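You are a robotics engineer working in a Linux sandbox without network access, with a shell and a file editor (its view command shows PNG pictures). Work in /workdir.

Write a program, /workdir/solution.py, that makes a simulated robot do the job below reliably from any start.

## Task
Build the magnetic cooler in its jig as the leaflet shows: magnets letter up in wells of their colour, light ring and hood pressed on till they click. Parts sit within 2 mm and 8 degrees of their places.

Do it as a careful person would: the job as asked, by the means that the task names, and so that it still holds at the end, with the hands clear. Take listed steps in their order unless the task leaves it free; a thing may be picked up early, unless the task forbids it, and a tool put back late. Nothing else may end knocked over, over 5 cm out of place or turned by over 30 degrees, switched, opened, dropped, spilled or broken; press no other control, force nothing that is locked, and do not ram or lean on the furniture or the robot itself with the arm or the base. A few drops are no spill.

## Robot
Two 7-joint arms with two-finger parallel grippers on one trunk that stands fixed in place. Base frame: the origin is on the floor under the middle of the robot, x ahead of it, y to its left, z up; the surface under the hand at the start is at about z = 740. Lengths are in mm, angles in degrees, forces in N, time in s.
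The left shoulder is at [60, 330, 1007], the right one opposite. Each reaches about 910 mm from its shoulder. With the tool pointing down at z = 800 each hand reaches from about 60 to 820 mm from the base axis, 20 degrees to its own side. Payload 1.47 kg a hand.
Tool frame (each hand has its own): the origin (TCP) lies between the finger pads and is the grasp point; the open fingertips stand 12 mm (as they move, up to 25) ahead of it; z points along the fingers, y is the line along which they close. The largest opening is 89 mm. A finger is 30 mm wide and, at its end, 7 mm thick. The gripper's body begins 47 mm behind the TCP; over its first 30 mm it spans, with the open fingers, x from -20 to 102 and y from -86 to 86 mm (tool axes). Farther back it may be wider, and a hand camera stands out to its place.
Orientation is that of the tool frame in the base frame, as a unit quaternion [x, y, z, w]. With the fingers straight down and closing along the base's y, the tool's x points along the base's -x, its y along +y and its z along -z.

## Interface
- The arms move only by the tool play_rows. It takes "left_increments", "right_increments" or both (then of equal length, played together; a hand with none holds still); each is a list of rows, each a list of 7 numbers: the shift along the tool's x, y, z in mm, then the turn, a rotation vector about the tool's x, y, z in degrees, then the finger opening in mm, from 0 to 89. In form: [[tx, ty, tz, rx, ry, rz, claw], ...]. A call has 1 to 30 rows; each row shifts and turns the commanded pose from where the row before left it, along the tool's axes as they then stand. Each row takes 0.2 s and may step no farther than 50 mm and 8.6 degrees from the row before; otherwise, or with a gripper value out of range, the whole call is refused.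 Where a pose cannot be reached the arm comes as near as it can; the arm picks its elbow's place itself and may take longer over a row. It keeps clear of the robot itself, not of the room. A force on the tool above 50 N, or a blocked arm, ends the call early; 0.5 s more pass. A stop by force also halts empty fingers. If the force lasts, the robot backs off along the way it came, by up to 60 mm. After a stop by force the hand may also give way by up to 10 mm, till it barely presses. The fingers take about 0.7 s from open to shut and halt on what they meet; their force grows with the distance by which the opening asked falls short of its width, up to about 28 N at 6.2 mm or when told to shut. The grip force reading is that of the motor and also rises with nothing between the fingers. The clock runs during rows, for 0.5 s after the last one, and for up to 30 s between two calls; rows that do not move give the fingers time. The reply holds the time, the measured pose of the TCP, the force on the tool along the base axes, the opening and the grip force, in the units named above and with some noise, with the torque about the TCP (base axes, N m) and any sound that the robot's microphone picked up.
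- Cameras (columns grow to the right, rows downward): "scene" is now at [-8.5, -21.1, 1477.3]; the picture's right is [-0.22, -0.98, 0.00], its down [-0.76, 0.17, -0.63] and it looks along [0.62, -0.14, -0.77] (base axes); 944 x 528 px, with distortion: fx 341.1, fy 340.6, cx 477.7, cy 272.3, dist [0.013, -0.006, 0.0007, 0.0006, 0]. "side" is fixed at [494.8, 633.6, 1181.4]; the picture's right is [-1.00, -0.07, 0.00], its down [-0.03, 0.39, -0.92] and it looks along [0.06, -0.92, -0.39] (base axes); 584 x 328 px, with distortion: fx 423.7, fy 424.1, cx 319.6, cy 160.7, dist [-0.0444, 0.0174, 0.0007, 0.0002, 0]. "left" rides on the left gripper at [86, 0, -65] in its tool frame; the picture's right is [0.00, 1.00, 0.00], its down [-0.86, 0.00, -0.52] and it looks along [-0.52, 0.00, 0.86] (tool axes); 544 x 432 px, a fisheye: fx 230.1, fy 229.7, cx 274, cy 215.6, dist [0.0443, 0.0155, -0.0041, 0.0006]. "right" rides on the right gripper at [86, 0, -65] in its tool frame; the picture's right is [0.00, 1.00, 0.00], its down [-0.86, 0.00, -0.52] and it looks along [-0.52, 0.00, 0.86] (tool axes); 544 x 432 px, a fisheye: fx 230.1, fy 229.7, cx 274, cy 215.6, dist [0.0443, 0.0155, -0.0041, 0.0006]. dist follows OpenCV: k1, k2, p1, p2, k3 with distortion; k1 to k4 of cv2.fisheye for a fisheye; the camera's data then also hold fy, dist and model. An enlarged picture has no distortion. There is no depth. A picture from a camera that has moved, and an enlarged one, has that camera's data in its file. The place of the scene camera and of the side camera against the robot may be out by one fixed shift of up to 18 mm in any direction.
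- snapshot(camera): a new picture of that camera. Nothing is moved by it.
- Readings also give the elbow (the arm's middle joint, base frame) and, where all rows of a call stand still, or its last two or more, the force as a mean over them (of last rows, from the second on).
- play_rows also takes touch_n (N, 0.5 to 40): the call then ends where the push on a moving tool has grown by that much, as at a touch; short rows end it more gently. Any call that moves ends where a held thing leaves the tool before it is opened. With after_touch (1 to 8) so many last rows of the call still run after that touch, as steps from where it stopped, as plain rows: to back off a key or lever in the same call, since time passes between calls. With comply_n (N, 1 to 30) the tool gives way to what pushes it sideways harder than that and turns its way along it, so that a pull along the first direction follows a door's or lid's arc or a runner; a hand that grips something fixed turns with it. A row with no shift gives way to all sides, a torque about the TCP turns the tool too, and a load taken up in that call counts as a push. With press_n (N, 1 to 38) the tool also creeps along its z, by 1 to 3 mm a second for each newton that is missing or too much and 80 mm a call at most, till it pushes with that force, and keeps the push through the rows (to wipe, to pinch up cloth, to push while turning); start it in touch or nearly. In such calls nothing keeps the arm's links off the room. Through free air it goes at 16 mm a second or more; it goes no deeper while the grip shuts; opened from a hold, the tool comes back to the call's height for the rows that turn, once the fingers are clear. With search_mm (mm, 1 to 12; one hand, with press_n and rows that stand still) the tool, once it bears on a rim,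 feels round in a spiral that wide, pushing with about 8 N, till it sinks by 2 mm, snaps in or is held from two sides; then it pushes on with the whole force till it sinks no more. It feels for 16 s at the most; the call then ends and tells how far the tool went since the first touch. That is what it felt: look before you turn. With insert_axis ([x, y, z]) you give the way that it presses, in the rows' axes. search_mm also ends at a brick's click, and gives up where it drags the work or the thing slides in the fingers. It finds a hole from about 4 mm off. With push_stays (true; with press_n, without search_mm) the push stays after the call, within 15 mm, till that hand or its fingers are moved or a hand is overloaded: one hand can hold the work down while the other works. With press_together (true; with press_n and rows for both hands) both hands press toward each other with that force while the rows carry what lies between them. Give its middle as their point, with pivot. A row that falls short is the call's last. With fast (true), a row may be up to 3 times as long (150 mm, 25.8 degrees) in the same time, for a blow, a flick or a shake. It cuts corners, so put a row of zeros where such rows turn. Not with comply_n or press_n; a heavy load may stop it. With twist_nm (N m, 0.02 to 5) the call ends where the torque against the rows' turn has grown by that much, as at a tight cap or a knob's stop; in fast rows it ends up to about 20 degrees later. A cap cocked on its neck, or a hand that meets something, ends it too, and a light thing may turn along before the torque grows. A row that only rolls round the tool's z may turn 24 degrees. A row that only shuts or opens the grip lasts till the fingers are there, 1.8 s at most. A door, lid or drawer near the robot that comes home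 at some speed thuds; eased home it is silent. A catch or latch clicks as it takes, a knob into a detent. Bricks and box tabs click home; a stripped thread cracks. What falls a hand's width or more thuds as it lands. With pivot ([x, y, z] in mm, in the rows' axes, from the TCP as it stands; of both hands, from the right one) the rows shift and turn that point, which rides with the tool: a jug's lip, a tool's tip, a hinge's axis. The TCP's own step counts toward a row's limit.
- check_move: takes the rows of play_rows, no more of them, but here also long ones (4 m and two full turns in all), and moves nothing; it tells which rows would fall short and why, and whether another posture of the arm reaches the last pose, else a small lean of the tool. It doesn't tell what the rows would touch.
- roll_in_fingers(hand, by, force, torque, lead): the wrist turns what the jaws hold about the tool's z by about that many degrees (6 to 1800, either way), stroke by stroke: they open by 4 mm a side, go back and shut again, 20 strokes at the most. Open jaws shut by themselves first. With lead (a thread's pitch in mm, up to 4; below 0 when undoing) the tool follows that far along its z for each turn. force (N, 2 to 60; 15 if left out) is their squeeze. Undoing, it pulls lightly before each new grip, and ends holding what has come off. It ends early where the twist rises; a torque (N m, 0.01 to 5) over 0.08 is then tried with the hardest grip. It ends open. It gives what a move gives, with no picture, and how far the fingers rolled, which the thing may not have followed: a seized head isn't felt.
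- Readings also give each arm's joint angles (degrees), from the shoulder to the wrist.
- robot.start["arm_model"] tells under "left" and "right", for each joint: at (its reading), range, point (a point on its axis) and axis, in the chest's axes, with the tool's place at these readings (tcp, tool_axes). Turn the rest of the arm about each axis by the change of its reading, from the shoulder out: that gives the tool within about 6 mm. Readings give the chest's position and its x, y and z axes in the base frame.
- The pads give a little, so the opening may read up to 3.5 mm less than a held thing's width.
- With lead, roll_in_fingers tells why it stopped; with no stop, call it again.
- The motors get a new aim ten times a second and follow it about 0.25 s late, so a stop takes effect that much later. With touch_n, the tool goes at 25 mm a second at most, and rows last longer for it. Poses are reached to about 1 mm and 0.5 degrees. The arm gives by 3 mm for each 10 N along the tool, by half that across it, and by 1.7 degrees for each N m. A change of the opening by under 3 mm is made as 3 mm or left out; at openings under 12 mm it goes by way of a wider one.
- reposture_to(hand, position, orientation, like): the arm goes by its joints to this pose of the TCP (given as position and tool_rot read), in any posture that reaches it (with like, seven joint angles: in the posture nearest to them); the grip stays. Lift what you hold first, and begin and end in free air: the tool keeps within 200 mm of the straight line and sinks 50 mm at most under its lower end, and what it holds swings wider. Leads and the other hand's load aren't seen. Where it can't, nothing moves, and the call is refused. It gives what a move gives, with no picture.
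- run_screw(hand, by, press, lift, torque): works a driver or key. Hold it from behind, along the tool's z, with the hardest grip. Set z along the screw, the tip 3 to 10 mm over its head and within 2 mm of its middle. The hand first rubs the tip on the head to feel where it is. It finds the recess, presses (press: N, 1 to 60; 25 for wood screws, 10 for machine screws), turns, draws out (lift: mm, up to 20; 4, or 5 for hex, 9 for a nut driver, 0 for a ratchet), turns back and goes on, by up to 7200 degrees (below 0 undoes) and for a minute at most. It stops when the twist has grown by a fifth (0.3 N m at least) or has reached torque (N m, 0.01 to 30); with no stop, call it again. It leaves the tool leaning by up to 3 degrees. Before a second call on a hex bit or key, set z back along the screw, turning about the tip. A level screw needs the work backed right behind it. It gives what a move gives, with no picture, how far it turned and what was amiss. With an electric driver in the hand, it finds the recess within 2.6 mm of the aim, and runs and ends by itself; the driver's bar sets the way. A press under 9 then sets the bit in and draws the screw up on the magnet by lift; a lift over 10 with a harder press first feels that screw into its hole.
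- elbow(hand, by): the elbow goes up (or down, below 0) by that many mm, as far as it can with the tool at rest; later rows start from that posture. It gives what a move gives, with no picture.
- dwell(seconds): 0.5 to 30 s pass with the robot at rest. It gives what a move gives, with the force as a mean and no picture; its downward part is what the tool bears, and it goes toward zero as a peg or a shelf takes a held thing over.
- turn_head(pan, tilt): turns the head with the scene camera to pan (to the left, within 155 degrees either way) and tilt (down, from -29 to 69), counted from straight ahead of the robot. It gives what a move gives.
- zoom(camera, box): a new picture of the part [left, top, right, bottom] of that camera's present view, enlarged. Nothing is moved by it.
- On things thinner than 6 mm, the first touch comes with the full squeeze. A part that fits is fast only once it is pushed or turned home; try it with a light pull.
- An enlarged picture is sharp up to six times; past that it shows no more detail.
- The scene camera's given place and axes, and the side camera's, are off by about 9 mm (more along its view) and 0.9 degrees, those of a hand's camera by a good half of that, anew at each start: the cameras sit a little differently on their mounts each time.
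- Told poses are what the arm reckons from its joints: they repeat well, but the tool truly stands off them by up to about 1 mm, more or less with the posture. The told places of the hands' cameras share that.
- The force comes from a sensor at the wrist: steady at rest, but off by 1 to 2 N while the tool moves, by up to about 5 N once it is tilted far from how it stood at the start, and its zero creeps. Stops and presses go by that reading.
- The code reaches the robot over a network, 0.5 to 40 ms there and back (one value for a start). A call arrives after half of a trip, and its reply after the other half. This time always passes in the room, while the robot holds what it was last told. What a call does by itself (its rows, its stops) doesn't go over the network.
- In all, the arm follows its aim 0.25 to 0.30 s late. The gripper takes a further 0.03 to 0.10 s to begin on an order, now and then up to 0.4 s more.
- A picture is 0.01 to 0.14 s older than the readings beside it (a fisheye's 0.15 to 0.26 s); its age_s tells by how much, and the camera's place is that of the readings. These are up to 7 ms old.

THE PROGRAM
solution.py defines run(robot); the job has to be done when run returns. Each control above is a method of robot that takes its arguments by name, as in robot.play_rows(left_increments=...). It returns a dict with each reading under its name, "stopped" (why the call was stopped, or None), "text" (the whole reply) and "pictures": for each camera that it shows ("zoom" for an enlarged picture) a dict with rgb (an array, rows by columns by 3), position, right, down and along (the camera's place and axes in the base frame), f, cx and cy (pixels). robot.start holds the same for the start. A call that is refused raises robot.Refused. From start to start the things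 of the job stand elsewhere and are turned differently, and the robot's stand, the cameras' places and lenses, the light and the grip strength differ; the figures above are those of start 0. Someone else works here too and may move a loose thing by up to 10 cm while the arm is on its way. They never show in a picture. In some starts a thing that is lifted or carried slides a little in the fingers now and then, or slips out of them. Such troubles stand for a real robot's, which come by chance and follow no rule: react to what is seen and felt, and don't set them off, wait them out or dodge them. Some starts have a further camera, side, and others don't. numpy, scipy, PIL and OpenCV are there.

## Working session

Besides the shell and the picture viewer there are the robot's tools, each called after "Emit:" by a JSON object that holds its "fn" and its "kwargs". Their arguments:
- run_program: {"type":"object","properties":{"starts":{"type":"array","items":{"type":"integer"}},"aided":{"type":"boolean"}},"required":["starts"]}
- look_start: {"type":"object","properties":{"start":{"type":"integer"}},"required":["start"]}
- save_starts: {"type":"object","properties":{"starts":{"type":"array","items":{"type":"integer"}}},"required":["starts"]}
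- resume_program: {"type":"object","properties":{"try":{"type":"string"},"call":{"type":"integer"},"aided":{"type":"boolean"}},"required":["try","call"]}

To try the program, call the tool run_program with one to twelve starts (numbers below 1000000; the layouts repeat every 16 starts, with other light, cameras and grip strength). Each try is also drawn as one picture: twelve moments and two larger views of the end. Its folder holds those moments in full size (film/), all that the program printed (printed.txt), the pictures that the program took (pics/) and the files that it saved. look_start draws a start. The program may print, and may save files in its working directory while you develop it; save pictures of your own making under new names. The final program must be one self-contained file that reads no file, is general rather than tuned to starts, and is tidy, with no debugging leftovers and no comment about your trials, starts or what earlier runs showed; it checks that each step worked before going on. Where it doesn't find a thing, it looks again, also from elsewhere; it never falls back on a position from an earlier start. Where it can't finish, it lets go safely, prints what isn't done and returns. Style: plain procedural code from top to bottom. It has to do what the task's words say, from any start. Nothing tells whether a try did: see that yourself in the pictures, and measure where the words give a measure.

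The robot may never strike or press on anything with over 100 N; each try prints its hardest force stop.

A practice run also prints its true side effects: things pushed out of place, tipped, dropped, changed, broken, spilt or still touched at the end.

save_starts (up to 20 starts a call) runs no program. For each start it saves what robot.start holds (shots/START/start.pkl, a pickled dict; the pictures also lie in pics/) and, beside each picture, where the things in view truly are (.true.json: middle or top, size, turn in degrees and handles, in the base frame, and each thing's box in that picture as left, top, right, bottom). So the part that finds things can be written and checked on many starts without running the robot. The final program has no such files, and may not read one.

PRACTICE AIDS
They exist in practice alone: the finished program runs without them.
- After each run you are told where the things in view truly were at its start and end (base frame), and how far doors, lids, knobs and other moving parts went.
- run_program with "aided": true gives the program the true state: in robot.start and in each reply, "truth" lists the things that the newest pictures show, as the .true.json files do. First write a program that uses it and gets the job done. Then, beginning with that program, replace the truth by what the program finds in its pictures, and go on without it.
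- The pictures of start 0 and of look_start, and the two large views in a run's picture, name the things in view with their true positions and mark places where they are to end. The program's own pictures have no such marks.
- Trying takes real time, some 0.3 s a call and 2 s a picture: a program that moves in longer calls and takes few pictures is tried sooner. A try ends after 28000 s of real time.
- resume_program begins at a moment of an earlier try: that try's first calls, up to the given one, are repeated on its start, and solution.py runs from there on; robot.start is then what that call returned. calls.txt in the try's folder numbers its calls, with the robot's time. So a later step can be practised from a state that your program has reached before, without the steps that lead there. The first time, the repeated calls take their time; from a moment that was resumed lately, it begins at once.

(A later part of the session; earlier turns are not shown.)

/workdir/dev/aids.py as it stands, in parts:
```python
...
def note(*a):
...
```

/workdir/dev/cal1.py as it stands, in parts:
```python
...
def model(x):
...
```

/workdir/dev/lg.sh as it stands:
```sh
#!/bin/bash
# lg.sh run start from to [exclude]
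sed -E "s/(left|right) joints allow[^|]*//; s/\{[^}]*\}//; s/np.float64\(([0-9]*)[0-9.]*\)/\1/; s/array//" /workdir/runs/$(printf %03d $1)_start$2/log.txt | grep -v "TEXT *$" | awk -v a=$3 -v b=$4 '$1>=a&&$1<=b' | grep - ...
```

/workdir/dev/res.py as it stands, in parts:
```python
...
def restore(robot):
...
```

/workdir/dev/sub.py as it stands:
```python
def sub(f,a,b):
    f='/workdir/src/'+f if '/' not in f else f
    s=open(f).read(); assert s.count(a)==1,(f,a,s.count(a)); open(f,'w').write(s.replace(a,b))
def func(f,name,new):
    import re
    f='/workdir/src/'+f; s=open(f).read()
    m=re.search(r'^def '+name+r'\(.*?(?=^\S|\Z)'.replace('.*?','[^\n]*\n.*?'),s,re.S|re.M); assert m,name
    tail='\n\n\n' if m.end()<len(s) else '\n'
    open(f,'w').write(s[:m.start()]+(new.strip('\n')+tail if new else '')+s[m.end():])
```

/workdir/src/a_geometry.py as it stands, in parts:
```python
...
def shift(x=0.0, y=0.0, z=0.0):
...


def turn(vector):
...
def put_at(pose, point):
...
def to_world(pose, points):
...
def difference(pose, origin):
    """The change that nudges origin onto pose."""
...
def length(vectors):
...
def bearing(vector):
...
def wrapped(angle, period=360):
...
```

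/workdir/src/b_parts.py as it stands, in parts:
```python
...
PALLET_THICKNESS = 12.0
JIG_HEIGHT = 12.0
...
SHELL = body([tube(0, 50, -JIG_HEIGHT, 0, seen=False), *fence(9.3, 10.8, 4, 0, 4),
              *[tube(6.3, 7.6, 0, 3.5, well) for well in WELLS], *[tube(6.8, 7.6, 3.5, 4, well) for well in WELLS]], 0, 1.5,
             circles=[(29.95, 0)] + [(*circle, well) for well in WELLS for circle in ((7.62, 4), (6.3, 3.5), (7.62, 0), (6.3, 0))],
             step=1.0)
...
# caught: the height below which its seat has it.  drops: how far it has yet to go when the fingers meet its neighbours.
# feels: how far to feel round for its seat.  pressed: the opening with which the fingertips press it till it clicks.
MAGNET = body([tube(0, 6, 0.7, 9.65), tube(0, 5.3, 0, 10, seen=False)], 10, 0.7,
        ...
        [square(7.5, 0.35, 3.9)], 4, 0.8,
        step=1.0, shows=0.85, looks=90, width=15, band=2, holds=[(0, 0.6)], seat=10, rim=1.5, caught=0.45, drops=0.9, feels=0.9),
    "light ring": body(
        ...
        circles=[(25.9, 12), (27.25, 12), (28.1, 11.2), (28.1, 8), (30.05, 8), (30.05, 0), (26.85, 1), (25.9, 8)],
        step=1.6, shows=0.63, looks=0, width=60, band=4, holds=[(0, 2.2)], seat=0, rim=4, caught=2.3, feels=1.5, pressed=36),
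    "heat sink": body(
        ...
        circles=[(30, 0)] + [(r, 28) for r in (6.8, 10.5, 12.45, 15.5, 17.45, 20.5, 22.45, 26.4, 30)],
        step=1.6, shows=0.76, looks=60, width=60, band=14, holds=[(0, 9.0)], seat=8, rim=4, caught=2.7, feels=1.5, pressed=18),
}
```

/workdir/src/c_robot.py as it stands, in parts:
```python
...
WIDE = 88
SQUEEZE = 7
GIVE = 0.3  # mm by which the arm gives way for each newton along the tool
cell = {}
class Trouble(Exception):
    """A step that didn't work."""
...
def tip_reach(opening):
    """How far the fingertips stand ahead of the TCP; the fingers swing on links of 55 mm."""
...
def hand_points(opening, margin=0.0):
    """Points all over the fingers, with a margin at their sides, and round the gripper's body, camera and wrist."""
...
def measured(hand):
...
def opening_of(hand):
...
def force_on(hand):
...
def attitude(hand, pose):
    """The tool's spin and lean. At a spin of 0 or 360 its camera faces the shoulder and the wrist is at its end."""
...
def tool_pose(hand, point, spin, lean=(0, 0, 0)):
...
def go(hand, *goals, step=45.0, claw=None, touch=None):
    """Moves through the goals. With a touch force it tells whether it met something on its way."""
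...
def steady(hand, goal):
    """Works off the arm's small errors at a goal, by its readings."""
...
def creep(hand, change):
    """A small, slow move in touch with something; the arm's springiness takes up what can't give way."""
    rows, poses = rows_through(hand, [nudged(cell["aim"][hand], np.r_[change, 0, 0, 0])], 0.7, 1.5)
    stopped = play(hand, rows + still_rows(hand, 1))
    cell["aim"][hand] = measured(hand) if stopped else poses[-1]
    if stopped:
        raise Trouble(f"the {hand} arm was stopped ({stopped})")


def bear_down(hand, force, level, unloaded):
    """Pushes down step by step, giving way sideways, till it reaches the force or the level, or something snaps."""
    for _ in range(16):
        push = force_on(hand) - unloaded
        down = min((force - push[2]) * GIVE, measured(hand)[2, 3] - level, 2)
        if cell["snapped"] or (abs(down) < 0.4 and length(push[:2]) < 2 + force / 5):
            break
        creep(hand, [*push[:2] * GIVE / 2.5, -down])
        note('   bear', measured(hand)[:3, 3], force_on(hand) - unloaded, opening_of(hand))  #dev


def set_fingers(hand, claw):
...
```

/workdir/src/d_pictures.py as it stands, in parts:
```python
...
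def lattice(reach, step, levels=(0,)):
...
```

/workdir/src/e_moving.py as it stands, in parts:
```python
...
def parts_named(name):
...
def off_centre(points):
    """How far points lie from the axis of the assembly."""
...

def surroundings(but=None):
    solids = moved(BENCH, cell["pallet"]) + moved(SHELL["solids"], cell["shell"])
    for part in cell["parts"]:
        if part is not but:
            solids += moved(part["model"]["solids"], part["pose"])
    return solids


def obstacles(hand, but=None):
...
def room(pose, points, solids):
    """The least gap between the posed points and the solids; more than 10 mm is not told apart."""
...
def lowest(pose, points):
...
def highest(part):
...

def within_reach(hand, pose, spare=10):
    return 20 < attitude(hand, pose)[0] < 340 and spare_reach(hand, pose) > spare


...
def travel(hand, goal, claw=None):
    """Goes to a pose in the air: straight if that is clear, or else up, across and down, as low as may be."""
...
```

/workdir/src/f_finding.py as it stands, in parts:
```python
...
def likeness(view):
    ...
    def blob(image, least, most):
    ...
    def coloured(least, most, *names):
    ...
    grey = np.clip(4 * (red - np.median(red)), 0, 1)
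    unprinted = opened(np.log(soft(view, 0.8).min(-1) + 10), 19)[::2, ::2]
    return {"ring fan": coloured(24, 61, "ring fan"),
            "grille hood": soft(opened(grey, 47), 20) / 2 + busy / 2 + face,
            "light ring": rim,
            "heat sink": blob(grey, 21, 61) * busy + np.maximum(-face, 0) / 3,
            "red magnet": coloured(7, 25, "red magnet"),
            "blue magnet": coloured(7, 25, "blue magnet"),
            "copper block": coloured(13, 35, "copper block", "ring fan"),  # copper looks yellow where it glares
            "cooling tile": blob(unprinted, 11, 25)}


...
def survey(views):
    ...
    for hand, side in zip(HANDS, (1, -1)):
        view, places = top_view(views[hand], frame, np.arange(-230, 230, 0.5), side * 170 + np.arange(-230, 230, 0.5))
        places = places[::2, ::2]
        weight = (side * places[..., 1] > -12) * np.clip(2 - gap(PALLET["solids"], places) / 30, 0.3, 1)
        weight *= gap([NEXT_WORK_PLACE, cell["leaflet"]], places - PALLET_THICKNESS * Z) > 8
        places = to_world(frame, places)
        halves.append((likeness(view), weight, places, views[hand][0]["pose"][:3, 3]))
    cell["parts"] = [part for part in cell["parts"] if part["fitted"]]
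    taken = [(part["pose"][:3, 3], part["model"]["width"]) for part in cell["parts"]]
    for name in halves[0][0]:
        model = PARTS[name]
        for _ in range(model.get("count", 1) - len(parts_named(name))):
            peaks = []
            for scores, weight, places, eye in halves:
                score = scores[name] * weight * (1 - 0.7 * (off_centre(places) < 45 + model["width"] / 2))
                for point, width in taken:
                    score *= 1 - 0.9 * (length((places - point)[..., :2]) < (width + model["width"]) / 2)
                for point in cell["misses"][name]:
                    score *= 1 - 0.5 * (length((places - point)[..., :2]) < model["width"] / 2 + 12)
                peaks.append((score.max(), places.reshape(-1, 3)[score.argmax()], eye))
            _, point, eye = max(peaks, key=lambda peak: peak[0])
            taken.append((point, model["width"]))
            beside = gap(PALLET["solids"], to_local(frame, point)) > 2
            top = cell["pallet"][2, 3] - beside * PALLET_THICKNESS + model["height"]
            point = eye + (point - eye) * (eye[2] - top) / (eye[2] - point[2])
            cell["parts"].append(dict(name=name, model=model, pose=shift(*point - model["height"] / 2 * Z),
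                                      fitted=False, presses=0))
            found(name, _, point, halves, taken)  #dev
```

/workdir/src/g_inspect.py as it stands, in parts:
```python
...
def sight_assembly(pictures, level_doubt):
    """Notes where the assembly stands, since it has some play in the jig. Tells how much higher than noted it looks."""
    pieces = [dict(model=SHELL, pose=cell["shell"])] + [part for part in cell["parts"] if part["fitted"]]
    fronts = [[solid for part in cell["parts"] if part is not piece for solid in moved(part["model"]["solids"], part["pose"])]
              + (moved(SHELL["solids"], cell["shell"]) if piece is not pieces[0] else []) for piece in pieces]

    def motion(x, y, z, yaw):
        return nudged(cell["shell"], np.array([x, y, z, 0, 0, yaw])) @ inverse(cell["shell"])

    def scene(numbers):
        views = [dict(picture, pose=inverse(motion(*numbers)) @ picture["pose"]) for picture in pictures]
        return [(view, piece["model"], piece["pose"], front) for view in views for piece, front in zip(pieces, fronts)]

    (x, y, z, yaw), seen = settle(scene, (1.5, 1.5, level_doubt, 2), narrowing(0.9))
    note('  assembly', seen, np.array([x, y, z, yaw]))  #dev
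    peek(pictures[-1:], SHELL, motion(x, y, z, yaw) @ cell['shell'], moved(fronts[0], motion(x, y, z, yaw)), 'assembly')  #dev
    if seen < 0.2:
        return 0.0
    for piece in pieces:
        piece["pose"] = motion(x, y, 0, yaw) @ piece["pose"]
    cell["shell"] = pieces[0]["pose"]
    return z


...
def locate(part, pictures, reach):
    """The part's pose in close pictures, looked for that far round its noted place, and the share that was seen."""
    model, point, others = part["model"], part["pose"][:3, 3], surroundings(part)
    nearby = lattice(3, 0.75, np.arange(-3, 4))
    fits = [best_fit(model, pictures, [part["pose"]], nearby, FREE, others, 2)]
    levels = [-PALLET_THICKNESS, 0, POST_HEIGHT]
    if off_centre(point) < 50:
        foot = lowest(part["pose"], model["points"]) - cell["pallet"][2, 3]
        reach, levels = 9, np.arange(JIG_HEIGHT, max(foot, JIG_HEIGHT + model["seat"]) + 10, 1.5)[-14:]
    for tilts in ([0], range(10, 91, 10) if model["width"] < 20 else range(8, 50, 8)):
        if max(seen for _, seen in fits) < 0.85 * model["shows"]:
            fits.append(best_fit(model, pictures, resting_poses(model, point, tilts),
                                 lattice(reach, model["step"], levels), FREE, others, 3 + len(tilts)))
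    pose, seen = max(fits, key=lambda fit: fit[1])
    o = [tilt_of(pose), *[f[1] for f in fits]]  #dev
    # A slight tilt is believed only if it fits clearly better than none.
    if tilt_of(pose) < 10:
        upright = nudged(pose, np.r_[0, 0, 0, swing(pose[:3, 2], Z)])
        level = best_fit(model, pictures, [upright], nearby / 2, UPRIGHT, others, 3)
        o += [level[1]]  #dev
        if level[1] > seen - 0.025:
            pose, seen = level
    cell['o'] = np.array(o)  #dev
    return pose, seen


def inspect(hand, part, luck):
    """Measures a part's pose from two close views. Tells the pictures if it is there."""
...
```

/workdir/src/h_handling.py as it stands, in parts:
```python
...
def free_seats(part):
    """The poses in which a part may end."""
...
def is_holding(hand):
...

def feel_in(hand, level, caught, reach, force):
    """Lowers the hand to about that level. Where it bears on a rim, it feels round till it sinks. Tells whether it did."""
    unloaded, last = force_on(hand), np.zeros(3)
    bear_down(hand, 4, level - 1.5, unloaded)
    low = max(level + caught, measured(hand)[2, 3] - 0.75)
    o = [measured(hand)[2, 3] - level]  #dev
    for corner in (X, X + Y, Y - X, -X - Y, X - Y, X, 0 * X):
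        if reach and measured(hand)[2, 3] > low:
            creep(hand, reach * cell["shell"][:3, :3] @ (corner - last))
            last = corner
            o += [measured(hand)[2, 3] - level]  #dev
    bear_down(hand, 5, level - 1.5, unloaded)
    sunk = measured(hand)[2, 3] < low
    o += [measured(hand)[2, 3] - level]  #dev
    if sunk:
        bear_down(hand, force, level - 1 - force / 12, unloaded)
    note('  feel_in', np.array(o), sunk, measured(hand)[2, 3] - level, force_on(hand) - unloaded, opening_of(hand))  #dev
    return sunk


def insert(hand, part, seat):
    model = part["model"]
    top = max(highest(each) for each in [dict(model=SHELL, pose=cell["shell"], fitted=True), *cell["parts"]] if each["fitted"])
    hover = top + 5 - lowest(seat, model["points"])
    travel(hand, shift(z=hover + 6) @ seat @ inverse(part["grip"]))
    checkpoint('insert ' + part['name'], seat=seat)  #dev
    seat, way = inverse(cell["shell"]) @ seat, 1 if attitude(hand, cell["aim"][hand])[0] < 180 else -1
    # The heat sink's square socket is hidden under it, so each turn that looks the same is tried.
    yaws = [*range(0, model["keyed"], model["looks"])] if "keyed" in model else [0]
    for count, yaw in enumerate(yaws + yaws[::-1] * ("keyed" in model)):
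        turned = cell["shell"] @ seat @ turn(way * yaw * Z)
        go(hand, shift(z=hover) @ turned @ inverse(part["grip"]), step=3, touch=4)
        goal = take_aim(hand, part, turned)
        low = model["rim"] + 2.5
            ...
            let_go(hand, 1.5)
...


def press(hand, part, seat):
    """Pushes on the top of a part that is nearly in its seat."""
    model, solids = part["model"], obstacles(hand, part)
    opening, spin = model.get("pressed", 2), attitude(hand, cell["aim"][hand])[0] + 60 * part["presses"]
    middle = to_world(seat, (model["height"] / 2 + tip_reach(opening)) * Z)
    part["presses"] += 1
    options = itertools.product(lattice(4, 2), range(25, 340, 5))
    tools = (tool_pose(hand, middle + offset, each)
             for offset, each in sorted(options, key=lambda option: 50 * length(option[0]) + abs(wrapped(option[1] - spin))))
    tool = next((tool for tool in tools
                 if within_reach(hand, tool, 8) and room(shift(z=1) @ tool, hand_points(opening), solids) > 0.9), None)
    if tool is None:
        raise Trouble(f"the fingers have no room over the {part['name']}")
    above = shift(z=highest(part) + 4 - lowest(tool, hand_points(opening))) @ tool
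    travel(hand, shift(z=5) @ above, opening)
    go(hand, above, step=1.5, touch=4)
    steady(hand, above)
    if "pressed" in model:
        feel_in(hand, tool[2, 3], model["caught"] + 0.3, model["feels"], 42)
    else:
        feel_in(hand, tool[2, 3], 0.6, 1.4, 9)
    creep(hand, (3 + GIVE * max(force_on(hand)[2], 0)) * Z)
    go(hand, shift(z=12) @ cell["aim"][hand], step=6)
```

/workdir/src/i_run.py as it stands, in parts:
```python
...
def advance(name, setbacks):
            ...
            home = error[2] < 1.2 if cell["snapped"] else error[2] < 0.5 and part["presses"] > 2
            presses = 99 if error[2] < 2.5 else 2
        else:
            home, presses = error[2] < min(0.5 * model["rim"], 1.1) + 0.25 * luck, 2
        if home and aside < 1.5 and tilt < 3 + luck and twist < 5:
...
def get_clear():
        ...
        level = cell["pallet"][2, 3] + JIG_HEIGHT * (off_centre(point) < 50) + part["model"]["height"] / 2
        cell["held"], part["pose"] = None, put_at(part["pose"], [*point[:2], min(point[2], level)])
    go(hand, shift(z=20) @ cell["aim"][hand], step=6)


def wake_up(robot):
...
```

```bash
cd /workdir && python3 - <<'E'
import sys; sys.path.insert(0,'dev')
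from sub import *
sub('c_robot.py','''    if stopped:
        raise Trouble(f"the {hand} arm was stopped ({stopped})")''','''    if stopped and (cell["held"] or "left the tool" not in stopped):
        raise Trouble(f"the {hand} arm was stopped ({stopped})")''')
sub('h_handling.py','''def feel_in(hand, level, caught, reach, force):
    """Lowers the hand to about that level. Where it bears on a rim, it feels round till it sinks. Tells whether it did."""''','''def feel_in(hand, level, caught, reach, force, way=0.0):
    """Lowers the hand to about that level. On a rim it feels round, first that way, till it sinks. Tells whether it did."""''')
sub('h_handling.py','reach * cell["shell"][:3, :3] @ (corner - last)','reach * to_world(turn(way * Z), corner - last)')
sub('h_handling.py','model.get("pressed", 2)','model.get("pressed", 6)')
sub('h_handling.py','''    if "pressed" in model:
        feel_in(hand, tool[2, 3], model["caught"] + 0.3, model["feels"], 42)
    else:
        feel_in(hand, tool[2, 3], 0.6, 1.4, 9)''','''    low_side = bearing(part["pose"][:3, 2])
    if "pressed" in model:
        feel_in(hand, tool[2, 3], model["caught"] + 0.3, model["feels"], 42, low_side)
    else:
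        feel_in(hand, tool[2, 3], 0.6, 1.6, 9, low_side)''')
sub('i_run.py','min(0.5 * model["rim"], 1.1) + 0.25 * luck, 2','min(0.5 * model["rim"], 1.3) + 0.2 * luck, 3')
sub('f_finding.py','''            "copper block": coloured(13, 35, "copper block", "ring fan"),  # copper looks yellow where it glares
''','''            # Where copper glares it looks yellow or white.
            "copper block": coloured(13, 35, "copper block", "ring fan") + blob(unprinted, 17, 35) / 8,
''')
E
cat >> dev/aids.py <<'E'
_print=print
def print(*a,**k):
    if k or not str(a[0]).startswith('Setback'): _print(*a,**k)
E
cat > dev/sm.sh <<'E'
#!/bin/bash
# sm.sh RUN: troubles per start
for d in /workdir/runs/$(printf %03d $1)_start*; do echo "== ${d##*start}: seats $(grep -c 'AT SEAT' $d/log.txt) moves $(grep -c plan_moving $d/log.txt) snaps $(grep -c 'heard.*snap' $d/log.txt) $(grep -o 'heard: [a-z ,]*' $d/log.txt | grep -v snap | sort | uniq -c | tr '\n' ' ')"
grep TROUBLE $d/log.txt | sed -E "s/TROUBLE the //; s/\(stopped in row [0-9]+ \([a-z ]*\): /(/; s/; the commanded.*//" | awk '{k=$0; sub(/^ *[0-9.]+ (left|right)?/,"",k); if(k==l){n++}else{if(n)print "   (+" n ")"; n=0; print substr($0,1,130)}; l=k} END{if(n)print "   (+" n ")"}' | head -${2:-12}; done
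E
python3 dev/res.py 22 12 cooling_tile go
```

```text
/workdir/runs/022_start12/c0567_cooling_tile.pkl call ['405']
```

Emit:
{"fn": "resume_program", "kwargs": {"try": "022_start12", "call": 405, "aided": true}}

```text
start 12: the program ran to its end; ended at 1540 s after 761 calls; force stops 0; side effects: none; picture: runs/023_start12/film.png
truly, at the start (base frame, mm): disc magnet middle [736.0, 68.0, 757.0], turned -32.0 degrees; disc magnet middle [430.0, 64.0, 757.0], turned 120.0 degrees; disc magnet middle [598.0, 10.0, 757.0], turned -94.0 degrees; disc magnet middle [574.0, -163.0, 757.0], turned -149.0 degrees; disc magnet middle [676.0, 149.0, 757.0], turned -45.0 degrees; disc magnet middle [466.0, 41.0, 757.0], turned 71.0 degrees; copper block middle [605.0, 77.0, 758.0], turned -174.0 degrees; cooling tile middle [655.0, 0.0, 762.0], turned -90.0 degrees; heat sink middle [505.0, -186.0, 762.0], turned 154.0 degrees; ring fan middle [728.0, -146.0, 756.0], turned 9.0 degrees; light ring middle [663.0, -324.0, 758.0], turned 94.0 degrees; grille hood middle [724.0, -53.0, 766.0], turned -179.0 degrees; cooler pallet middle [585.0, -130.0, 752.0], turned -90.0 degrees; cooler shell middle [625.0, -130.0, 764.0], turned -90.0 degrees; green-sealed box middle [698.0, 335.0, 807.0], turned -90.0 degrees; red-sealed box middle [756.0, 333.0, 807.0], turned -90.0 degrees
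truly, at the end (base frame, mm): disc magnet middle [608.0, -121.0, 769.0], turned 22.0 degrees; disc magnet middle [624.0, -110.0, 769.0], turned -30.0 degrees; disc magnet middle [640.0, -119.0, 769.0], turned -103.0 degrees; disc magnet middle [641.0, -139.0, 771.0], turned -153.0 degrees; disc magnet middle [625.0, -149.0, 769.0], turned -113.0 degrees; disc magnet middle [608.0, -140.0, 769.0], turned 43.0 degrees; copper block middle [624.0, -129.0, 770.0], turned -178.0 degrees; cooling tile middle [624.0, -130.0, 776.0], turned -88.0 degrees; heat sink middle [505.0, -186.0, 762.0], turned 154.0 degrees; ring fan middle [728.0, -146.0, 756.0], turned 9.0 degrees; light ring middle [609.0, -118.0, 777.0], turned 140.0 degrees; grille hood middle [724.0, -53.0, 766.0], turned -179.0 degrees; green-sealed box middle [698.0, 335.0, 807.0], turned -90.0 degrees; export carton right bottom flap middle [700.0, 555.0, 744.0], turned to -0.0 degrees (shut 90.0, open 0.0); export carton back bottom flap middle [696.0, 585.0, 751.0], turned to 0.0 degrees (shut 90.0, open 0.0); red-sealed box middle [756.0, 333.0, 807.0], turned -90.0 degrees
truly, parts that move: export carton right bottom flap turns from 90 (shut) to 0 (open) degrees: -0 at the start, -0 to -0 on the way, -0 at the end; export carton back bottom flap turns from 90 (shut) to 0 (open) degrees: 0 at the start, 0 to 0 on the way, 0 at the end
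Not done: light ring, heat sink, ring fan, grille hood.
```

```bash
cd /workdir; X="steady\|mount \| cal \|marked\|colour\|fitted\|bear\|found"; bash dev/lg.sh 23 12 0 9999 "$X" | head -75
```

```text
 572.2 inspect right cooling tile [0.31 0.93 0.93] [654.73 0.57 761.82] 0.0 T[655.0, 0.0, 762.0] T0 Y-90.0 [760.0, 764.0]
 574.5 pick right cooling tile 0.89 [-0.04 -0.02 0.02 0.05 0. 0.04] [-0. 0. 23.68] (61, ([0.01, 0.01, -0. ]))
 582.2 closed 14.9 16.3 [0.2 -0.3 -0.3]
 588.6 held 0.7 [0.09 -0.78 0.01 0.07 -0.78 -0.12] 14.9
 588.6 assembly 0.54 [0.03 -0.03 0.05 0.19]
 608.1 feel_in [0.46 0.56 0.56 0.76 0.66 0.76 0.86 0.86 0.86] False 0.86 [0.1 -0.5 4.4] 14.9
 608.1 insert cooling tile 0 [0.84 0.37 0.86 0.2 -0.21 -0.08] T[626.0, -130.0, 777.0] T1 Y-89.0 [775.0, 779.0]
 615.8 inspect right cooling tile [0.12 0.88 0.87] [625.28 -129.92 775.73] 0.0 T[625.0, -130.0, 776.0] T0 Y-89.0 [774.0, 778.0]
 615.8 assembly 0.43 [0.03 0.21 0.58 -0.07]
 615.8 AT SEAT cooling tile [0.16 0.33 -0.71 0.02 0.01 -0.03] False
 623.4 inspect right light ring [0.1 0.64 0.64] [663.01 -323.24 757.46] 0.0 T[663.0, -324.0, 758.0] T0 Y94.0 [752.0, 764.0]
 625.5 pick right light ring 0.72 [0.31 0.04 0.12 0.06 -0. -0. ] [-0. 0. 17.13] (59, ([0.01, -0.01, 0. ]))
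 631.9 closed 58.9 15.9 [0.1 0.2 0.1]
 637.9 held 0.68 [0.36 -0.44 -0.28 -0.19 0.12 0. ] 58.9
 637.9 assembly 0.51 [-0.02 -0.13 0.08 -0.1 ]
 650.0 feel_in [1.19 1.09] True 1.09 [-0.5 -0.3 4.4] 58.9
 650.0 insert light ring 0 [0.48 -0.15 1.09 0.08 -0.14 0.01] T[625.0, -131.0, 770.0] T0 Y-179.0 [764.0, 775.0]
 658.1 inspect right light ring [0.05 0.68 0.68] [624.8 -130.42 770.7 ] 0.0 T[625.0, -131.0, 771.0] T0 Y141.0 [765.0, 777.0]
 658.1 assembly 0.42 [-0. 0.24 -0.44 0.08]
 658.1 AT SEAT light ring [-0.29 -0.28 1.27 0.02 0.01 -0.17] False
 695.7 feel_in [1.27 1.27] True -2.53 [-5.2 -2.1 38.9] 39.7
 707.3 inspect right light ring [8.02 -0.16 0.12 0.14 0.14] [612.86 -121.53 781.66] 0.0 T[609.0, -118.0, 777.0] T14 Y140.0 [764.0, 790.0]
 726.3 TROUBLE the light ring wasn't where it was last seen
 746.3 inspect left light ring [12.32 0.08 0.07 0.08] [720.75 207.63 751.57] 12.32 T-sealed box [698.0, 335.0, 807.0] T0 Y-90.0 [744.0, 870.0]
 767.2 TROUBLE the light ring wasn't where it was last seen
 789.6 inspect left light ring [16.63 -0.2 -0.17 0.02] [456.54 148.86 763.68] 16.63 T[609.0, -118.0, 777.0] T14 Y140.0 [764.0, 790.0]
 806.1 TROUBLE the light ring wasn't where it was last seen
 821.7 inspect right light ring [36.68 -0.24 -0.25 0.09] [708.67 -414.95 776.35] 36.68 T[728.0, -146.0, 756.0] T0 Y9.0 [752.0, 760.0]
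 839.2 TROUBLE the light ring wasn't where it was last seen
 858.9 inspect right light ring [45.86 -0.18 -0.24 -0.16] [445.38 -404.73 772.35] 45.86 T[505.0, -186.0, 762.0] T0 Y154.0 [752.0, 773.0]
 876.4 TROUBLE the light ring wasn't where it was last seen
 896.2 inspect right light ring [49.62 -0.04 0.05 0.12] [402.42 -225.2 775.11] 49.62 T[505.0, -186.0, 762.0] T0 Y154.0 [752.0, 773.0]
 914.2 TROUBLE the light ring wasn't where it was last seen
 935.8 inspect right light ring [49.47 -0.02 0.07 0.11] [768.37 -243.83 775.74] 49.47 T[728.0, -146.0, 756.0] T0 Y9.0 [752.0, 760.0]
 956.4 TROUBLE the light ring wasn't where it was last seen
 974.2 inspect left light ring [6.13 -0.23 -0.15 -0.14 0.33] [717.6 151.08 745.4 ] 0.0 T-sealed box [698.0, 335.0, 807.0] T0 Y-90.0 [744.0, 870.0]
 994.0 TROUBLE the light ring wasn't where it was last seen
1011.8 inspect right light ring [13.98 -0.11 -0.16 0.05] [618.08 -410.21 766.37] 13.98 T[505.0, -186.0, 762.0] T0 Y154.0 [752.0, 773.0]
1031.5 TROUBLE the light ring wasn't where it was last seen
1050.5 inspect right light ring [10.47 -0.44 0.08 0.08] [776.13 -93.99 774.33] 10.47 T[724.0, -53.0, 766.0] T0 Y-179.0 [752.0, 780.0]
1069.8 TROUBLE the light ring wasn't where it was last seen
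1090.1 inspect left light ring [19.66 -0. -0.02 0.04] [773.75 117.75 762.89] 19.66 T[724.0, -53.0, 766.0] T0 Y-179.0 [752.0, 780.0]
1108.4 TROUBLE the light ring wasn't where it was last seen
1135.3 inspect left light ring [22.45 -0.28 -0.15 0.06] [596.5 153.34 767.51] 22.45 T-sealed box [698.0, 335.0, 807.0] T0 Y-90.0 [744.0, 870.0]
1158.3 TROUBLE the light ring wasn't where it was last seen
1173.1 inspect right light ring [42.66 0.03 -0.25 0.08] [693.62 -412.98 784.81] 42.66 T[728.0, -146.0, 756.0] T0 Y9.0 [752.0, 760.0]
1189.9 TROUBLE the light ring wasn't where it was last seen
1211.9 inspect left light ring [50.47 -0.1 0.02 0.08] [647.02 201.61 778.49] 50.47 T-sealed box [698.0, 335.0, 807.0] T0 Y-90.0 [744.0, 870.0]
1235.3 TROUBLE the light ring wasn't where it was last seen
1252.5 inspect right light ring [47.84 -0.02 0.05 0.06] [403.17 61.8 779.17] 47.84 T[505.0, -186.0, 762.0] T0 Y154.0 [752.0, 773.0]
1270.8 TROUBLE the light ring wasn't where it was last seen
1288.3 inspect left light ring [49.1 -0.12 0.06 0.08] [402.2 -299.19 776.81] 49.1 T[505.0, -186.0, 762.0] T0 Y154.0 [752.0, 773.0]
1307.6 TROUBLE the light ring wasn't where it was last seen
1325.2 inspect right light ring [38.46 -0.03 0.07 0.23] [794.38 -182.99 762.25] 38.46 T[728.0, -146.0, 756.0] T0 Y9.0 [752.0, 760.0]
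1343.0 TROUBLE the light ring wasn't where it was last seen
1359.4 inspect left light ring [53.27 -0.45 -0.08 0.06] [398.29 -86.15 769.62] 53.27 T[505.0, -186.0, 762.0] T0 Y154.0 [752.0, 773.0]
1376.8 TROUBLE the light ring wasn't where it was last seen
1393.5 inspect right light ring [41.91 -0.18 -0.13 0.09] [512.25 -214.19 774.84] 41.91 T[505.0, -186.0, 762.0] T0 Y154.0 [752.0, 773.0]
1411.1 TROUBLE the light ring wasn't where it was last seen
1434.0 inspect right light ring [54.13 -0.1 -0.25 -0.07] [548.77 156.98 772.69] 54.13 T-sealed box [698.0, 335.0, 807.0] T0 Y-90.0 [744.0, 870.0]
1453.6 TROUBLE the light ring wasn't where it was last seen
1470.9 inspect left light ring [45.89 0.06 0.05 0.07] [403.73 51.95 767.44] 45.89 T[505.0, -186.0, 762.0] T0 Y154.0 [752.0, 773.0]
1489.0 TROUBLE the light ring wasn't where it was last seen
1507.3 inspect right light ring [46.88 -0.06 -0.07 0.16] [404.31 -39.17 766.89] 46.88 T[505.0, -186.0, 762.0] T0 Y154.0 [752.0, 773.0]
1526.1 TROUBLE the light ring wasn't where it was last seen
```

```bash
cd /workdir; bash dev/lg.sh 23 12 658 700 "xxx"; grep -a -h "press \|heard" runs/019_start*/log.txt runs/020_start12/log.txt | sed 's/  */ /g; s/[a-z]* joints allow[^|]*//' | cut -c1-150 | head -50; sed -n '/^def run/,$p' runs/020_start12/solution.py | tail -32
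```

```text
 658.1 inspect right light ring [0.05 0.68 0.68] [624.8 -130.42 770.7 ] 0.0 T[625.0, -131.0, 771.0] T0 Y141.0 [765.0, 777.0]
 658.1 assembly 0.42 [-0. 0.24 -0.44 0.08]
 658.1 AT SEAT light ring [-0.29 -0.28 1.27 0.02 0.01 -0.17] False
 663.9 steady [0.29 0.27 -0.24] [0. 0. 0.1]
 664.9 steady [0.19 0.17 -0.44] [-0.1 -0.1 0. ]
 665.9 steady [0.09 -0.83 0.26] [0.1 0. 0.1]
 667.1 bear [625. -130.3 803.6] [-0.2 0. -0.1] 36.3
 668.3 bear [625. -130.5 802.5] [-0.2 0.1 0. ] 36.3
 669.5 bear [625. -130.5 801.7] [-0.1 0. 0.5] 36.3
 670.6 bear [625.1 -130.4 801.6] [-0.1 0. 2.1] 36.3
 671.6 bear [625.3 -130.4 801.5] [-0.7 -0.2 3.7] 36.3
 673.0 bear [626.2 -130.3 801.2] [-1.8 -0.5 6.8] 36.3
 674.4 bear [626.6 -130.3 801. ] [-1.6 -0.2 9.1] 36.9
 676.3 bear [628. -129.6 799.5] [1.9 0.6 7.1] 36.0
 677.7 bear [628.9 -129.4 799. ] [2.3 0.2 9.3] 36.3
 679.6 bear [629.9 -129.4 798.5] [1.6 0.1 11.5] 36.9
 681.0 bear [630.3 -129.3 798.5] [0.3 -0.5 14.6] 36.9
 682.3 bear [630.2 -129.4 798.4] [-0.2 -0.8 17.4] 37.2
 683.7 bear [630.6 -129.3 798.6] [-2. -1.6 22.2] 37.5
 685.1 bear [630.8 -129.3 798.6] [-2.8 -1.9 23.8] 37.5
 686.5 bear [630.7 -129.3 798.5] [-3.6 -1.4 27.9] 38.1
 687.9 bear [630.8 -129.3 798.4] [-4.6 -1.7 30.7] 38.4
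 689.2 bear [630.5 -129.3 798.4] [-4.5 -2. 32. ] 38.4
 691.4 bear [630.8 -129.3 798.3] [-6.7 -1.8 36.7] 38.8
 692.8 bear [630.5 -129.3 798.8] [-5.1 -2.7 38.2] 36.0
 693.9 bear [630.4 -129.3 798.7] [-5.3 -3. 39.8] 36.3
 695.7 bear [629.8 -129.3 797.7] [-5.2 -2.1 38.9] 39.7
 695.7 feel_in [1.27 1.27] True -2.53 [-5.2 -2.1 38.9] 39.7
 680.8 TEXT {'press_n': 38, 'insert_axis': [-0.0003513864710435784, 0.00023773769693858715, 0.9999999100041637]} | heard: snap | stops so far: 1, the 
 680.8 press light ring 0.45 -2.2 40.6 [-14.7 11. 37.7]
 705.0 press light ring 0.35 -4.0 47.7 [-5.8 3.6 32.7]
 524.5 TEXT {'press_n': 38, 'insert_axis': [-0.00033830676152400615, -0.0005795754280371431, 0.9999997748204037]} | heard: snap
 524.5 press light ring 0.36 -8.2 46.4 [ 3.4 -0.9 22.3]
 542.4 press light ring 0.4 -1.2 40.2 [-9.9 6.4 37.3]
 688.9 TEXT {'press_n': 38, 'insert_axis': [-2.253848371882945e-05, 0.0013235570051188094, 0.9999991238440517]} | heard: snap | stops so far: 1, the h
def run(robot):
    seat=restore(robot)['seat'];hand=cell['working'];part=cell['held'];model=part['model'];rng=np.random.default_rng(1)
    for k in range(16):
        go(hand, shift(z=9) @ seat @ inverse(part["grip"]), step=3)
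        sight_held(hand,part);off=sight_assembly(hand)
        goal=off@seat@inverse(part['grip'])
        if k%2==0: e=rng.uniform(.5,1.1,2)*rng.choice([-1,1,0,1,-1],2)
        goal=shift(*e)@goal;z0=goal[2,3];above=shift(z=5.8)@goal
        go(hand,above,step=1.5);steady(hand,above);un=force_on(hand);o=[]
        def rec(): o.append(f"{measured(hand)[2,3]-z0:.1f}/{length((force_on(hand)-un)[:2]):.0f}/{(force_on(hand)-un)[2]:.0f}")
        A=seat[:3,:3]
        if k%2==0:
            bear_down(hand,4,z0+1,un);rec();z=measured(hand)[2,3];last=np.zeros(3)
            for p in ((1,0),(1,1),(-1,1),(-1,-1),(1,-1),(1,0),(0,0)):
                p=1.4*np.array([*p,0]);creep(hand,A@(p-last));last=p;rec()
                if measured(hand)[2,3]<z-.8: break
        else:
            d=A@[1,1,0];tilt=np.cross(Z,d)*2.5;foot=to_world(measured(hand)@part['grip'],-5.75*Z)
            T=shift(*foot)@turn(tilt)@shift(*-foot)
            g=shift(*-1.2*d)@T@above
            go(hand,g,step=1);steady(hand,g)
            bear_down(hand,4,z0+1,un);rec()
            for i in range(2): creep(hand,1.3*d);rec()
            creep(hand,-1.2*d);rec()
        bear_down(hand,4,z0+1,un);rec()
        note('RES',k%2,e,off[:3,3],' '.join(o),truth(seat,hand)[17:])
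        creep(hand,4*Z)
```

```bash
cd /workdir && python3 - <<'E'
import sys; sys.path.insert(0,'dev')
from sub import *
func('c_robot.py','bear_down','''
def bear_down(hand, force, level, unloaded):
    """Pushes down step by step, giving way sideways, till it reaches the force or the level, or something snaps."""
    start = measured(hand)
    for _ in range(24):
        push = force_on(hand) - unloaded
        down = min((force - push[2]) * GIVE, measured(hand)[2, 3] - level, 1.4)
        if cell["snapped"] or (abs(down) < 0.4 and length(push[:2]) < 2 + force / 5):
            break
        # Under a hard push the arm bends sideways, and would skid off.
        aside = push[:2] * GIVE / 2 + 0.8 * (force > 10) * difference(start, measured(hand))[:2]
        creep(hand, [*aside, -down])
        note('   bear', measured(hand)[:3, 3], force_on(hand) - unloaded, opening_of(hand))  #dev
''')
E
cat > dev/p1.py <<'E'
def run(robot):
    restore(robot);hand=cell['working'];part=parts_named('light ring')[0]
    pics=inspect(hand,part,0);lift=sight_assembly(pics,1);seat=free_seats(part)[0]
    tool=tool_pose(hand,to_world(seat,(2+tip_reach(56))*Z),100)
    travel(hand,shift(z=12)@tool,63)
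    go(hand,shift(z=2.2)@tool,step=1.5,touch=4);steady(hand,shift(z=2.2)@tool)
    un=force_on(hand);set_fingers(hand,49);note('closed',opening_of(hand),force_on(hand),tool[:3,3])
    bear_down(hand,42,tool[2,3]-4,un)
    T=[t for t in robot.snapshot(camera=hand)['truth'] if t['name']=='light ring'];note(T)
    creep(hand,GIVE*force_on(hand)[2]*Z);note(force_on(hand),measured(hand)[:3,3])
    set_fingers(hand,63);go(hand,shift(z=20)@tool,step=4)
E
python3 dev/res.py 23 12 light_ring p1 1
```

```text
/workdir/runs/023_start12/c0653_light_ring.pkl call ['481']
```

Emit:
{"fn": "resume_program", "kwargs": {"try": "023_start12", "call": 481, "aided": true}}

```text
start 12: the program ran to its end; ended at 694 s after 29 calls; force stops 0; side effects: none; picture: runs/024_start12/film.png
truly, at the start (base frame, mm): disc magnet middle [736.0, 68.0, 757.0], turned -32.0 degrees; disc magnet middle [430.0, 64.0, 757.0], turned 120.0 degrees; disc magnet middle [598.0, 10.0, 757.0], turned -94.0 degrees; disc magnet middle [574.0, -163.0, 757.0], turned -149.0 degrees; disc magnet middle [676.0, 149.0, 757.0], turned -45.0 degrees; disc magnet middle [466.0, 41.0, 757.0], turned 71.0 degrees; copper block middle [605.0, 77.0, 758.0], turned -174.0 degrees; cooling tile middle [655.0, 0.0, 762.0], turned -90.0 degrees; heat sink middle [505.0, -186.0, 762.0], turned 154.0 degrees; ring fan middle [728.0, -146.0, 756.0], turned 9.0 degrees; light ring middle [663.0, -324.0, 758.0], turned 94.0 degrees; grille hood middle [724.0, -53.0, 766.0], turned -179.0 degrees; cooler pallet middle [585.0, -130.0, 752.0], turned -90.0 degrees; cooler shell middle [625.0, -130.0, 764.0], turned -90.0 degrees; green-sealed box middle [698.0, 335.0, 807.0], turned -90.0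 degrees; red-sealed box middle [756.0, 333.0, 807.0], turned -90.0 degrees
truly, at the end (base frame, mm): disc magnet middle [608.0, -121.0, 769.0], turned 22.0 degrees; disc magnet middle [624.0, -111.0, 769.0], turned -28.0 degrees; disc magnet middle [641.0, -121.0, 769.0], turned -105.0 degrees; disc magnet middle [641.0, -139.0, 769.0], turned -163.0 degrees; disc magnet middle [625.0, -149.0, 769.0], turned -114.0 degrees; disc magnet middle [608.0, -140.0, 769.0], turned 43.0 degrees; copper block middle [624.0, -130.0, 770.0], turned -179.0 degrees; cooling tile middle [624.0, -130.0, 776.0], turned -89.0 degrees; heat sink middle [505.0, -186.0, 762.0], turned 154.0 degrees; ring fan middle [728.0, -146.0, 756.0], turned 9.0 degrees; light ring middle [624.0, -130.0, 770.0], turned 141.0 degrees; grille hood middle [724.0, -53.0, 766.0], turned -179.0 degrees; cooler shell middle [624.0, -130.0, 764.0], turned -89.0 degrees; cooler pallet middle [585.0, -130.0, 752.0], turned -90.0 degrees; cooler leaflet middle [912.0, -94.0, 873.0], turned -92.0 degrees; green-sealed box middle [698.0, 335.0, 807.0], turned -90.0 degrees
```

```bash
cd /workdir; bash dev/lg.sh 24 12 0 9999 "xxx" | head -45; ls runs/024_start12/pics | tail -3
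```

```text
 657.8 inspect right light ring [0.07 0.68 0.68] [624.83 -130.62 770.93] 0.0 T[625.0, -131.0, 771.0] T0 Y141.0 [765.0, 777.0]
 657.8 assembly 0.42 [0.02 -0.11 0.17 0.13]
 665.0 steady [0.22 -0.38 0.39] [0. -0.1 0.3]
 666.0 steady [0.22 -0.38 0.19] [-0.1 0.1 0.1]
 667.0 steady [0.02 0.62 -0.01] [-0.1 0. 0.1]
 668.7 closed 56.1 [-0.1 0.1 0.3] [625.12 -130.48 793.59]
 670.1 bear [625.3 -130.4 795.6] [0.3 0.1 2.2] 56.1
 671.5 bear [625.7 -130.4 795.6] [-0.7 -0.3 5.4] 56.1
 672.8 bear [625.8 -130.2 795.6] [-0.4 -0.3 6.6] 56.1
 674.2 bear [625.6 -130.3 795.5] [0. 0.2 8.6] 56.1
 675.6 bear [625.8 -130.3 795.4] [-0.6 0.1 10.2] 56.1
 677.0 bear [625.7 -130.4 795.3] [0.2 0.1 10.7] 56.1
 678.4 bear [626.1 -130. 795.1] [-1.1 -0.3 13.7] 56.1
 679.8 bear [626. -129.9 795. ] [0. -0.3 14.9] 56.1
 681.1 bear [625.4 -130.4 795. ] [0.7 0.3 15.9] 56.1
 682.5 bear [625.6 -130.6 794.7] [-1.3 -0.1 19.2] 56.1
 683.9 bear [625.5 -130.7 794.5] [0.4 0.2 19.9] 56.1
 685.3 bear [625.6 -130.1 794.3] [-0.3 -0.7 21.3] 56.1
 686.7 TEXT heard: snap
 686.7 bear [625.4 -129.9 793.5] [-1. -0.3 23.9] 56.1
 686.7 []
 689.7 [3.7 1.8 11.3] [624.3 -130.4 793.6]
537_right.png
558_right.json
558_right.png
```

```bash
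cd /workdir && python3 - <<'E'
import sys; sys.path.insert(0,'dev')
from sub import *
sub('c_robot.py','for _ in range(24):','for _ in range(30):')
sub('c_robot.py','measured(hand)[2, 3] - level, 1.4)','measured(hand)[2, 3] - level, 2)')
sub('c_robot.py','np.r_[change, 0, 0, 0])], 0.7, 1.5)','np.r_[change, 0, 0, 0])], max(0.7, length(change) / 15), 1.5)')
func('h_handling.py','press','''
def press(hand, part, seat):
    """Pushes on a part that is nearly in its seat: on its top, or on its shoulder with the fingers round its lip."""
    model, solids = part["model"], obstacles(hand, part)
    opening, level = model.get("pressed", (6, model["height"]))
    slack = 7 * (level < model["height"])
    middle = to_world(seat, (level - model["height"] / 2 + tip_reach(opening)) * Z)
    spin = attitude(hand, cell["aim"][hand])[0] + 60 * part["presses"]
    part["presses"] += 1
    options = itertools.product(lattice(0 if slack else 4, 2), range(25, 340, 5))
    tools = (tool_pose(hand, middle + offset, each)
             for offset, each in sorted(options, key=lambda option: 50 * length(option[0]) + abs(wrapped(option[1] - spin))))
    tool = next((tool for tool in tools
                 if within_reach(hand, tool, 8) and room(shift(z=1) @ tool, hand_points(opening), solids) > 0.9), None)
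    if tool is None:
        raise Trouble(f"the fingers have no room over the {part['name']}")
    above = shift(z=highest(part) - highest(dict(part, pose=seat)) + (0.8 if slack else 4)) @ tool
    travel(hand, shift(z=9) @ above, opening + slack)
    go(hand, above, step=1.5, touch=4)
    steady(hand, above)
    if slack:
        set_fingers(hand, opening - SQUEEZE)
    if "pressed" in model:
        bear_down(hand, 43, tool[2, 3] - 4, force_on(hand))
    else:
        feel_in(hand, tool[2, 3], 0.6, 1.6, 9, bearing(part["pose"][:3, 2]))
    creep(hand, difference(measured(hand), cell["aim"][hand])[:3])
    note('  pressed', difference(measured(hand), tool)[:3], force_on(hand))  #dev
    if slack:
        set_fingers(hand, opening + slack)
    creep(hand, 4 * Z)
    go(hand, shift(z=12) @ cell["aim"][hand], step=6)
''')
sub('b_parts.py','pressed=36','pressed=(56, 8)')
sub('b_parts.py','pressed=18','pressed=(18, 28)')
sub('b_parts.py','pressed: the opening with which the fingertips press it till it clicks.','pressed: the fingertips\' opening and level as they press it till it clicks.')
sub('i_run.py','presses = 99 if error[2] < 2.5 else 2','presses = 5 if error[2] < model["caught"] + 0.2 and tilt < 3.5 else 0')
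sub('i_run.py','''put_at(part["pose"], [*point[:2], min(point[2], level)])
''','''put_at(part["pose"], [*point[:2], min(point[2], level)])
    elif is_holding(hand):
        set_fingers(hand, min(round(opening_of(hand) + 6), WIDE))
''')
sub('e_moving.py','''def within_reach(''','''def top_of_assembly():
    return max(highest(piece) for piece in assembly())


def within_reach(''')
sub('e_moving.py','''def surroundings(''','''def assembly():
    return [dict(model=SHELL, pose=cell["shell"])] + [part for part in cell["parts"] if part["fitted"]]


def surroundings(''')
sub('g_inspect.py','''    pieces = [dict(model=SHELL, pose=cell["shell"])] + [part for part in cell["parts"] if part["fitted"]]
''','''    pieces = assembly()
''')
sub('h_handling.py','''    top = max(highest(each) for each in [dict(model=SHELL, pose=cell["shell"], fitted=True), *cell["parts"]] if each["fitted"])
    hover = top + 5 -''','''    hover = top_of_assembly() + 5 -''')
sub('g_inspect.py','''        foot = lowest(part["pose"], model["points"]) - cell["pallet"][2, 3]
        reach, levels = 9, np.arange(JIG_HEIGHT, max(foot, JIG_HEIGHT + model["seat"]) + 10, 1.5)[-14:]
''','''        levels = [0, *np.arange(JIG_HEIGHT, top_of_assembly() - cell["pallet"][2, 3] + 1.5, 1.3 * model["step"])]
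''')
sub('f_finding.py','''    taken = [(part["pose"][:3, 3], part["model"]["width"]) for part in cell["parts"]]
''','''    taken = []
''')
sub('f_finding.py','''                for point, width in taken:
''','''                for point, width in taken + [(part["pose"][:3, 3], model["width"]) for part in parts_named(name)]:
''')
sub('f_finding.py','''- beside * PALLET_THICKNESS + model["height"]''','''- beside * PALLET_THICKNESS + (off_centre(point) < 50) * JIG_HEIGHT + model["height"]''')
sub('b_parts.py','caught=0.45, drops=0.9','caught=0.9, drops=0.9')
E
python3 dev/res.py 23 12 light_ring go 1
```

```text
/workdir/runs/023_start12/c0653_light_ring.pkl call ['481']
```

Emit:
{"fn": "resume_program", "kwargs": {"try": "023_start12", "call": 481, "aided": true}}

```text
start 12: the program ran to its end; ended at 918 s after 210 calls; force stops 0; side effects: none; picture: runs/025_start12/film.png
truly, at the start (base frame, mm): disc magnet middle [736.0, 68.0, 757.0], turned -32.0 degrees; disc magnet middle [430.0, 64.0, 757.0], turned 120.0 degrees; disc magnet middle [598.0, 10.0, 757.0], turned -94.0 degrees; disc magnet middle [574.0, -163.0, 757.0], turned -149.0 degrees; disc magnet middle [676.0, 149.0, 757.0], turned -45.0 degrees; disc magnet middle [466.0, 41.0, 757.0], turned 71.0 degrees; copper block middle [605.0, 77.0, 758.0], turned -174.0 degrees; cooling tile middle [655.0, 0.0, 762.0], turned -90.0 degrees; heat sink middle [505.0, -186.0, 762.0], turned 154.0 degrees; ring fan middle [728.0, -146.0, 756.0], turned 9.0 degrees; light ring middle [663.0, -324.0, 758.0], turned 94.0 degrees; grille hood middle [724.0, -53.0, 766.0], turned -179.0 degrees; cooler pallet middle [585.0, -130.0, 752.0], turned -90.0 degrees; cooler shell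 middle [625.0, -130.0, 764.0], turned -90.0 degrees; green-sealed box middle [698.0, 335.0, 807.0], turned -90.0 degrees; red-sealed box middle [756.0, 333.0, 807.0], turned -90.0 degrees
truly, at the end (base frame, mm): disc magnet middle [643.0, -120.0, 769.0], turned -107.0 degrees; disc magnet middle [610.0, -139.0, 769.0], turned 41.0 degrees; copper block middle [626.0, -130.0, 770.0], turned -180.0 degrees; cooling tile middle [626.0, -129.0, 776.0], turned -90.0 degrees; heat sink middle [626.0, -129.0, 786.0], turned 180.0 degrees; ring fan middle [625.0, -129.0, 793.0], turned 8.0 degrees; light ring middle [626.0, -130.0, 770.0], turned 140.0 degrees; grille hood middle [626.0, -130.0, 786.0], turned 31.0 degrees; green-sealed box middle [698.0, 335.0, 807.0], turned -90.0 degrees; export carton right bottom flap middle [700.0, 555.0, 744.0], turned to -0.0 degrees (shut 90.0, open 0.0); export carton back bottom flap middle [696.0, 585.0, 751.0], turned to 0.0 degrees (shut 90.0, open 0.0); red-sealed box middle [756.0, 333.0, 807.0], turned -90.0 degrees; blue-sealed box middle [814.0, 335.0, 807.0], turned -90.0 degrees; ribbed foam stand middle [785.0, 335.0, 757.0], turned -90.0 degrees; cooler pallet middle [585.0, -130.0, 752.0], turned -90.0 degrees; cooler shell middle [626.0, -130.0, 764.0], turned -90.0 degrees
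truly, parts that move: export carton right bottom flap turns from 90 (shut) to 0 (open) degrees: -0 at the start, -0 to -0 on the way, -0 at the end; export carton back bottom flap turns from 90 (shut) to 0 (open) degrees: 0 at the start, 0 to 0 on the way, 0 at the end
The cooler is built.
```

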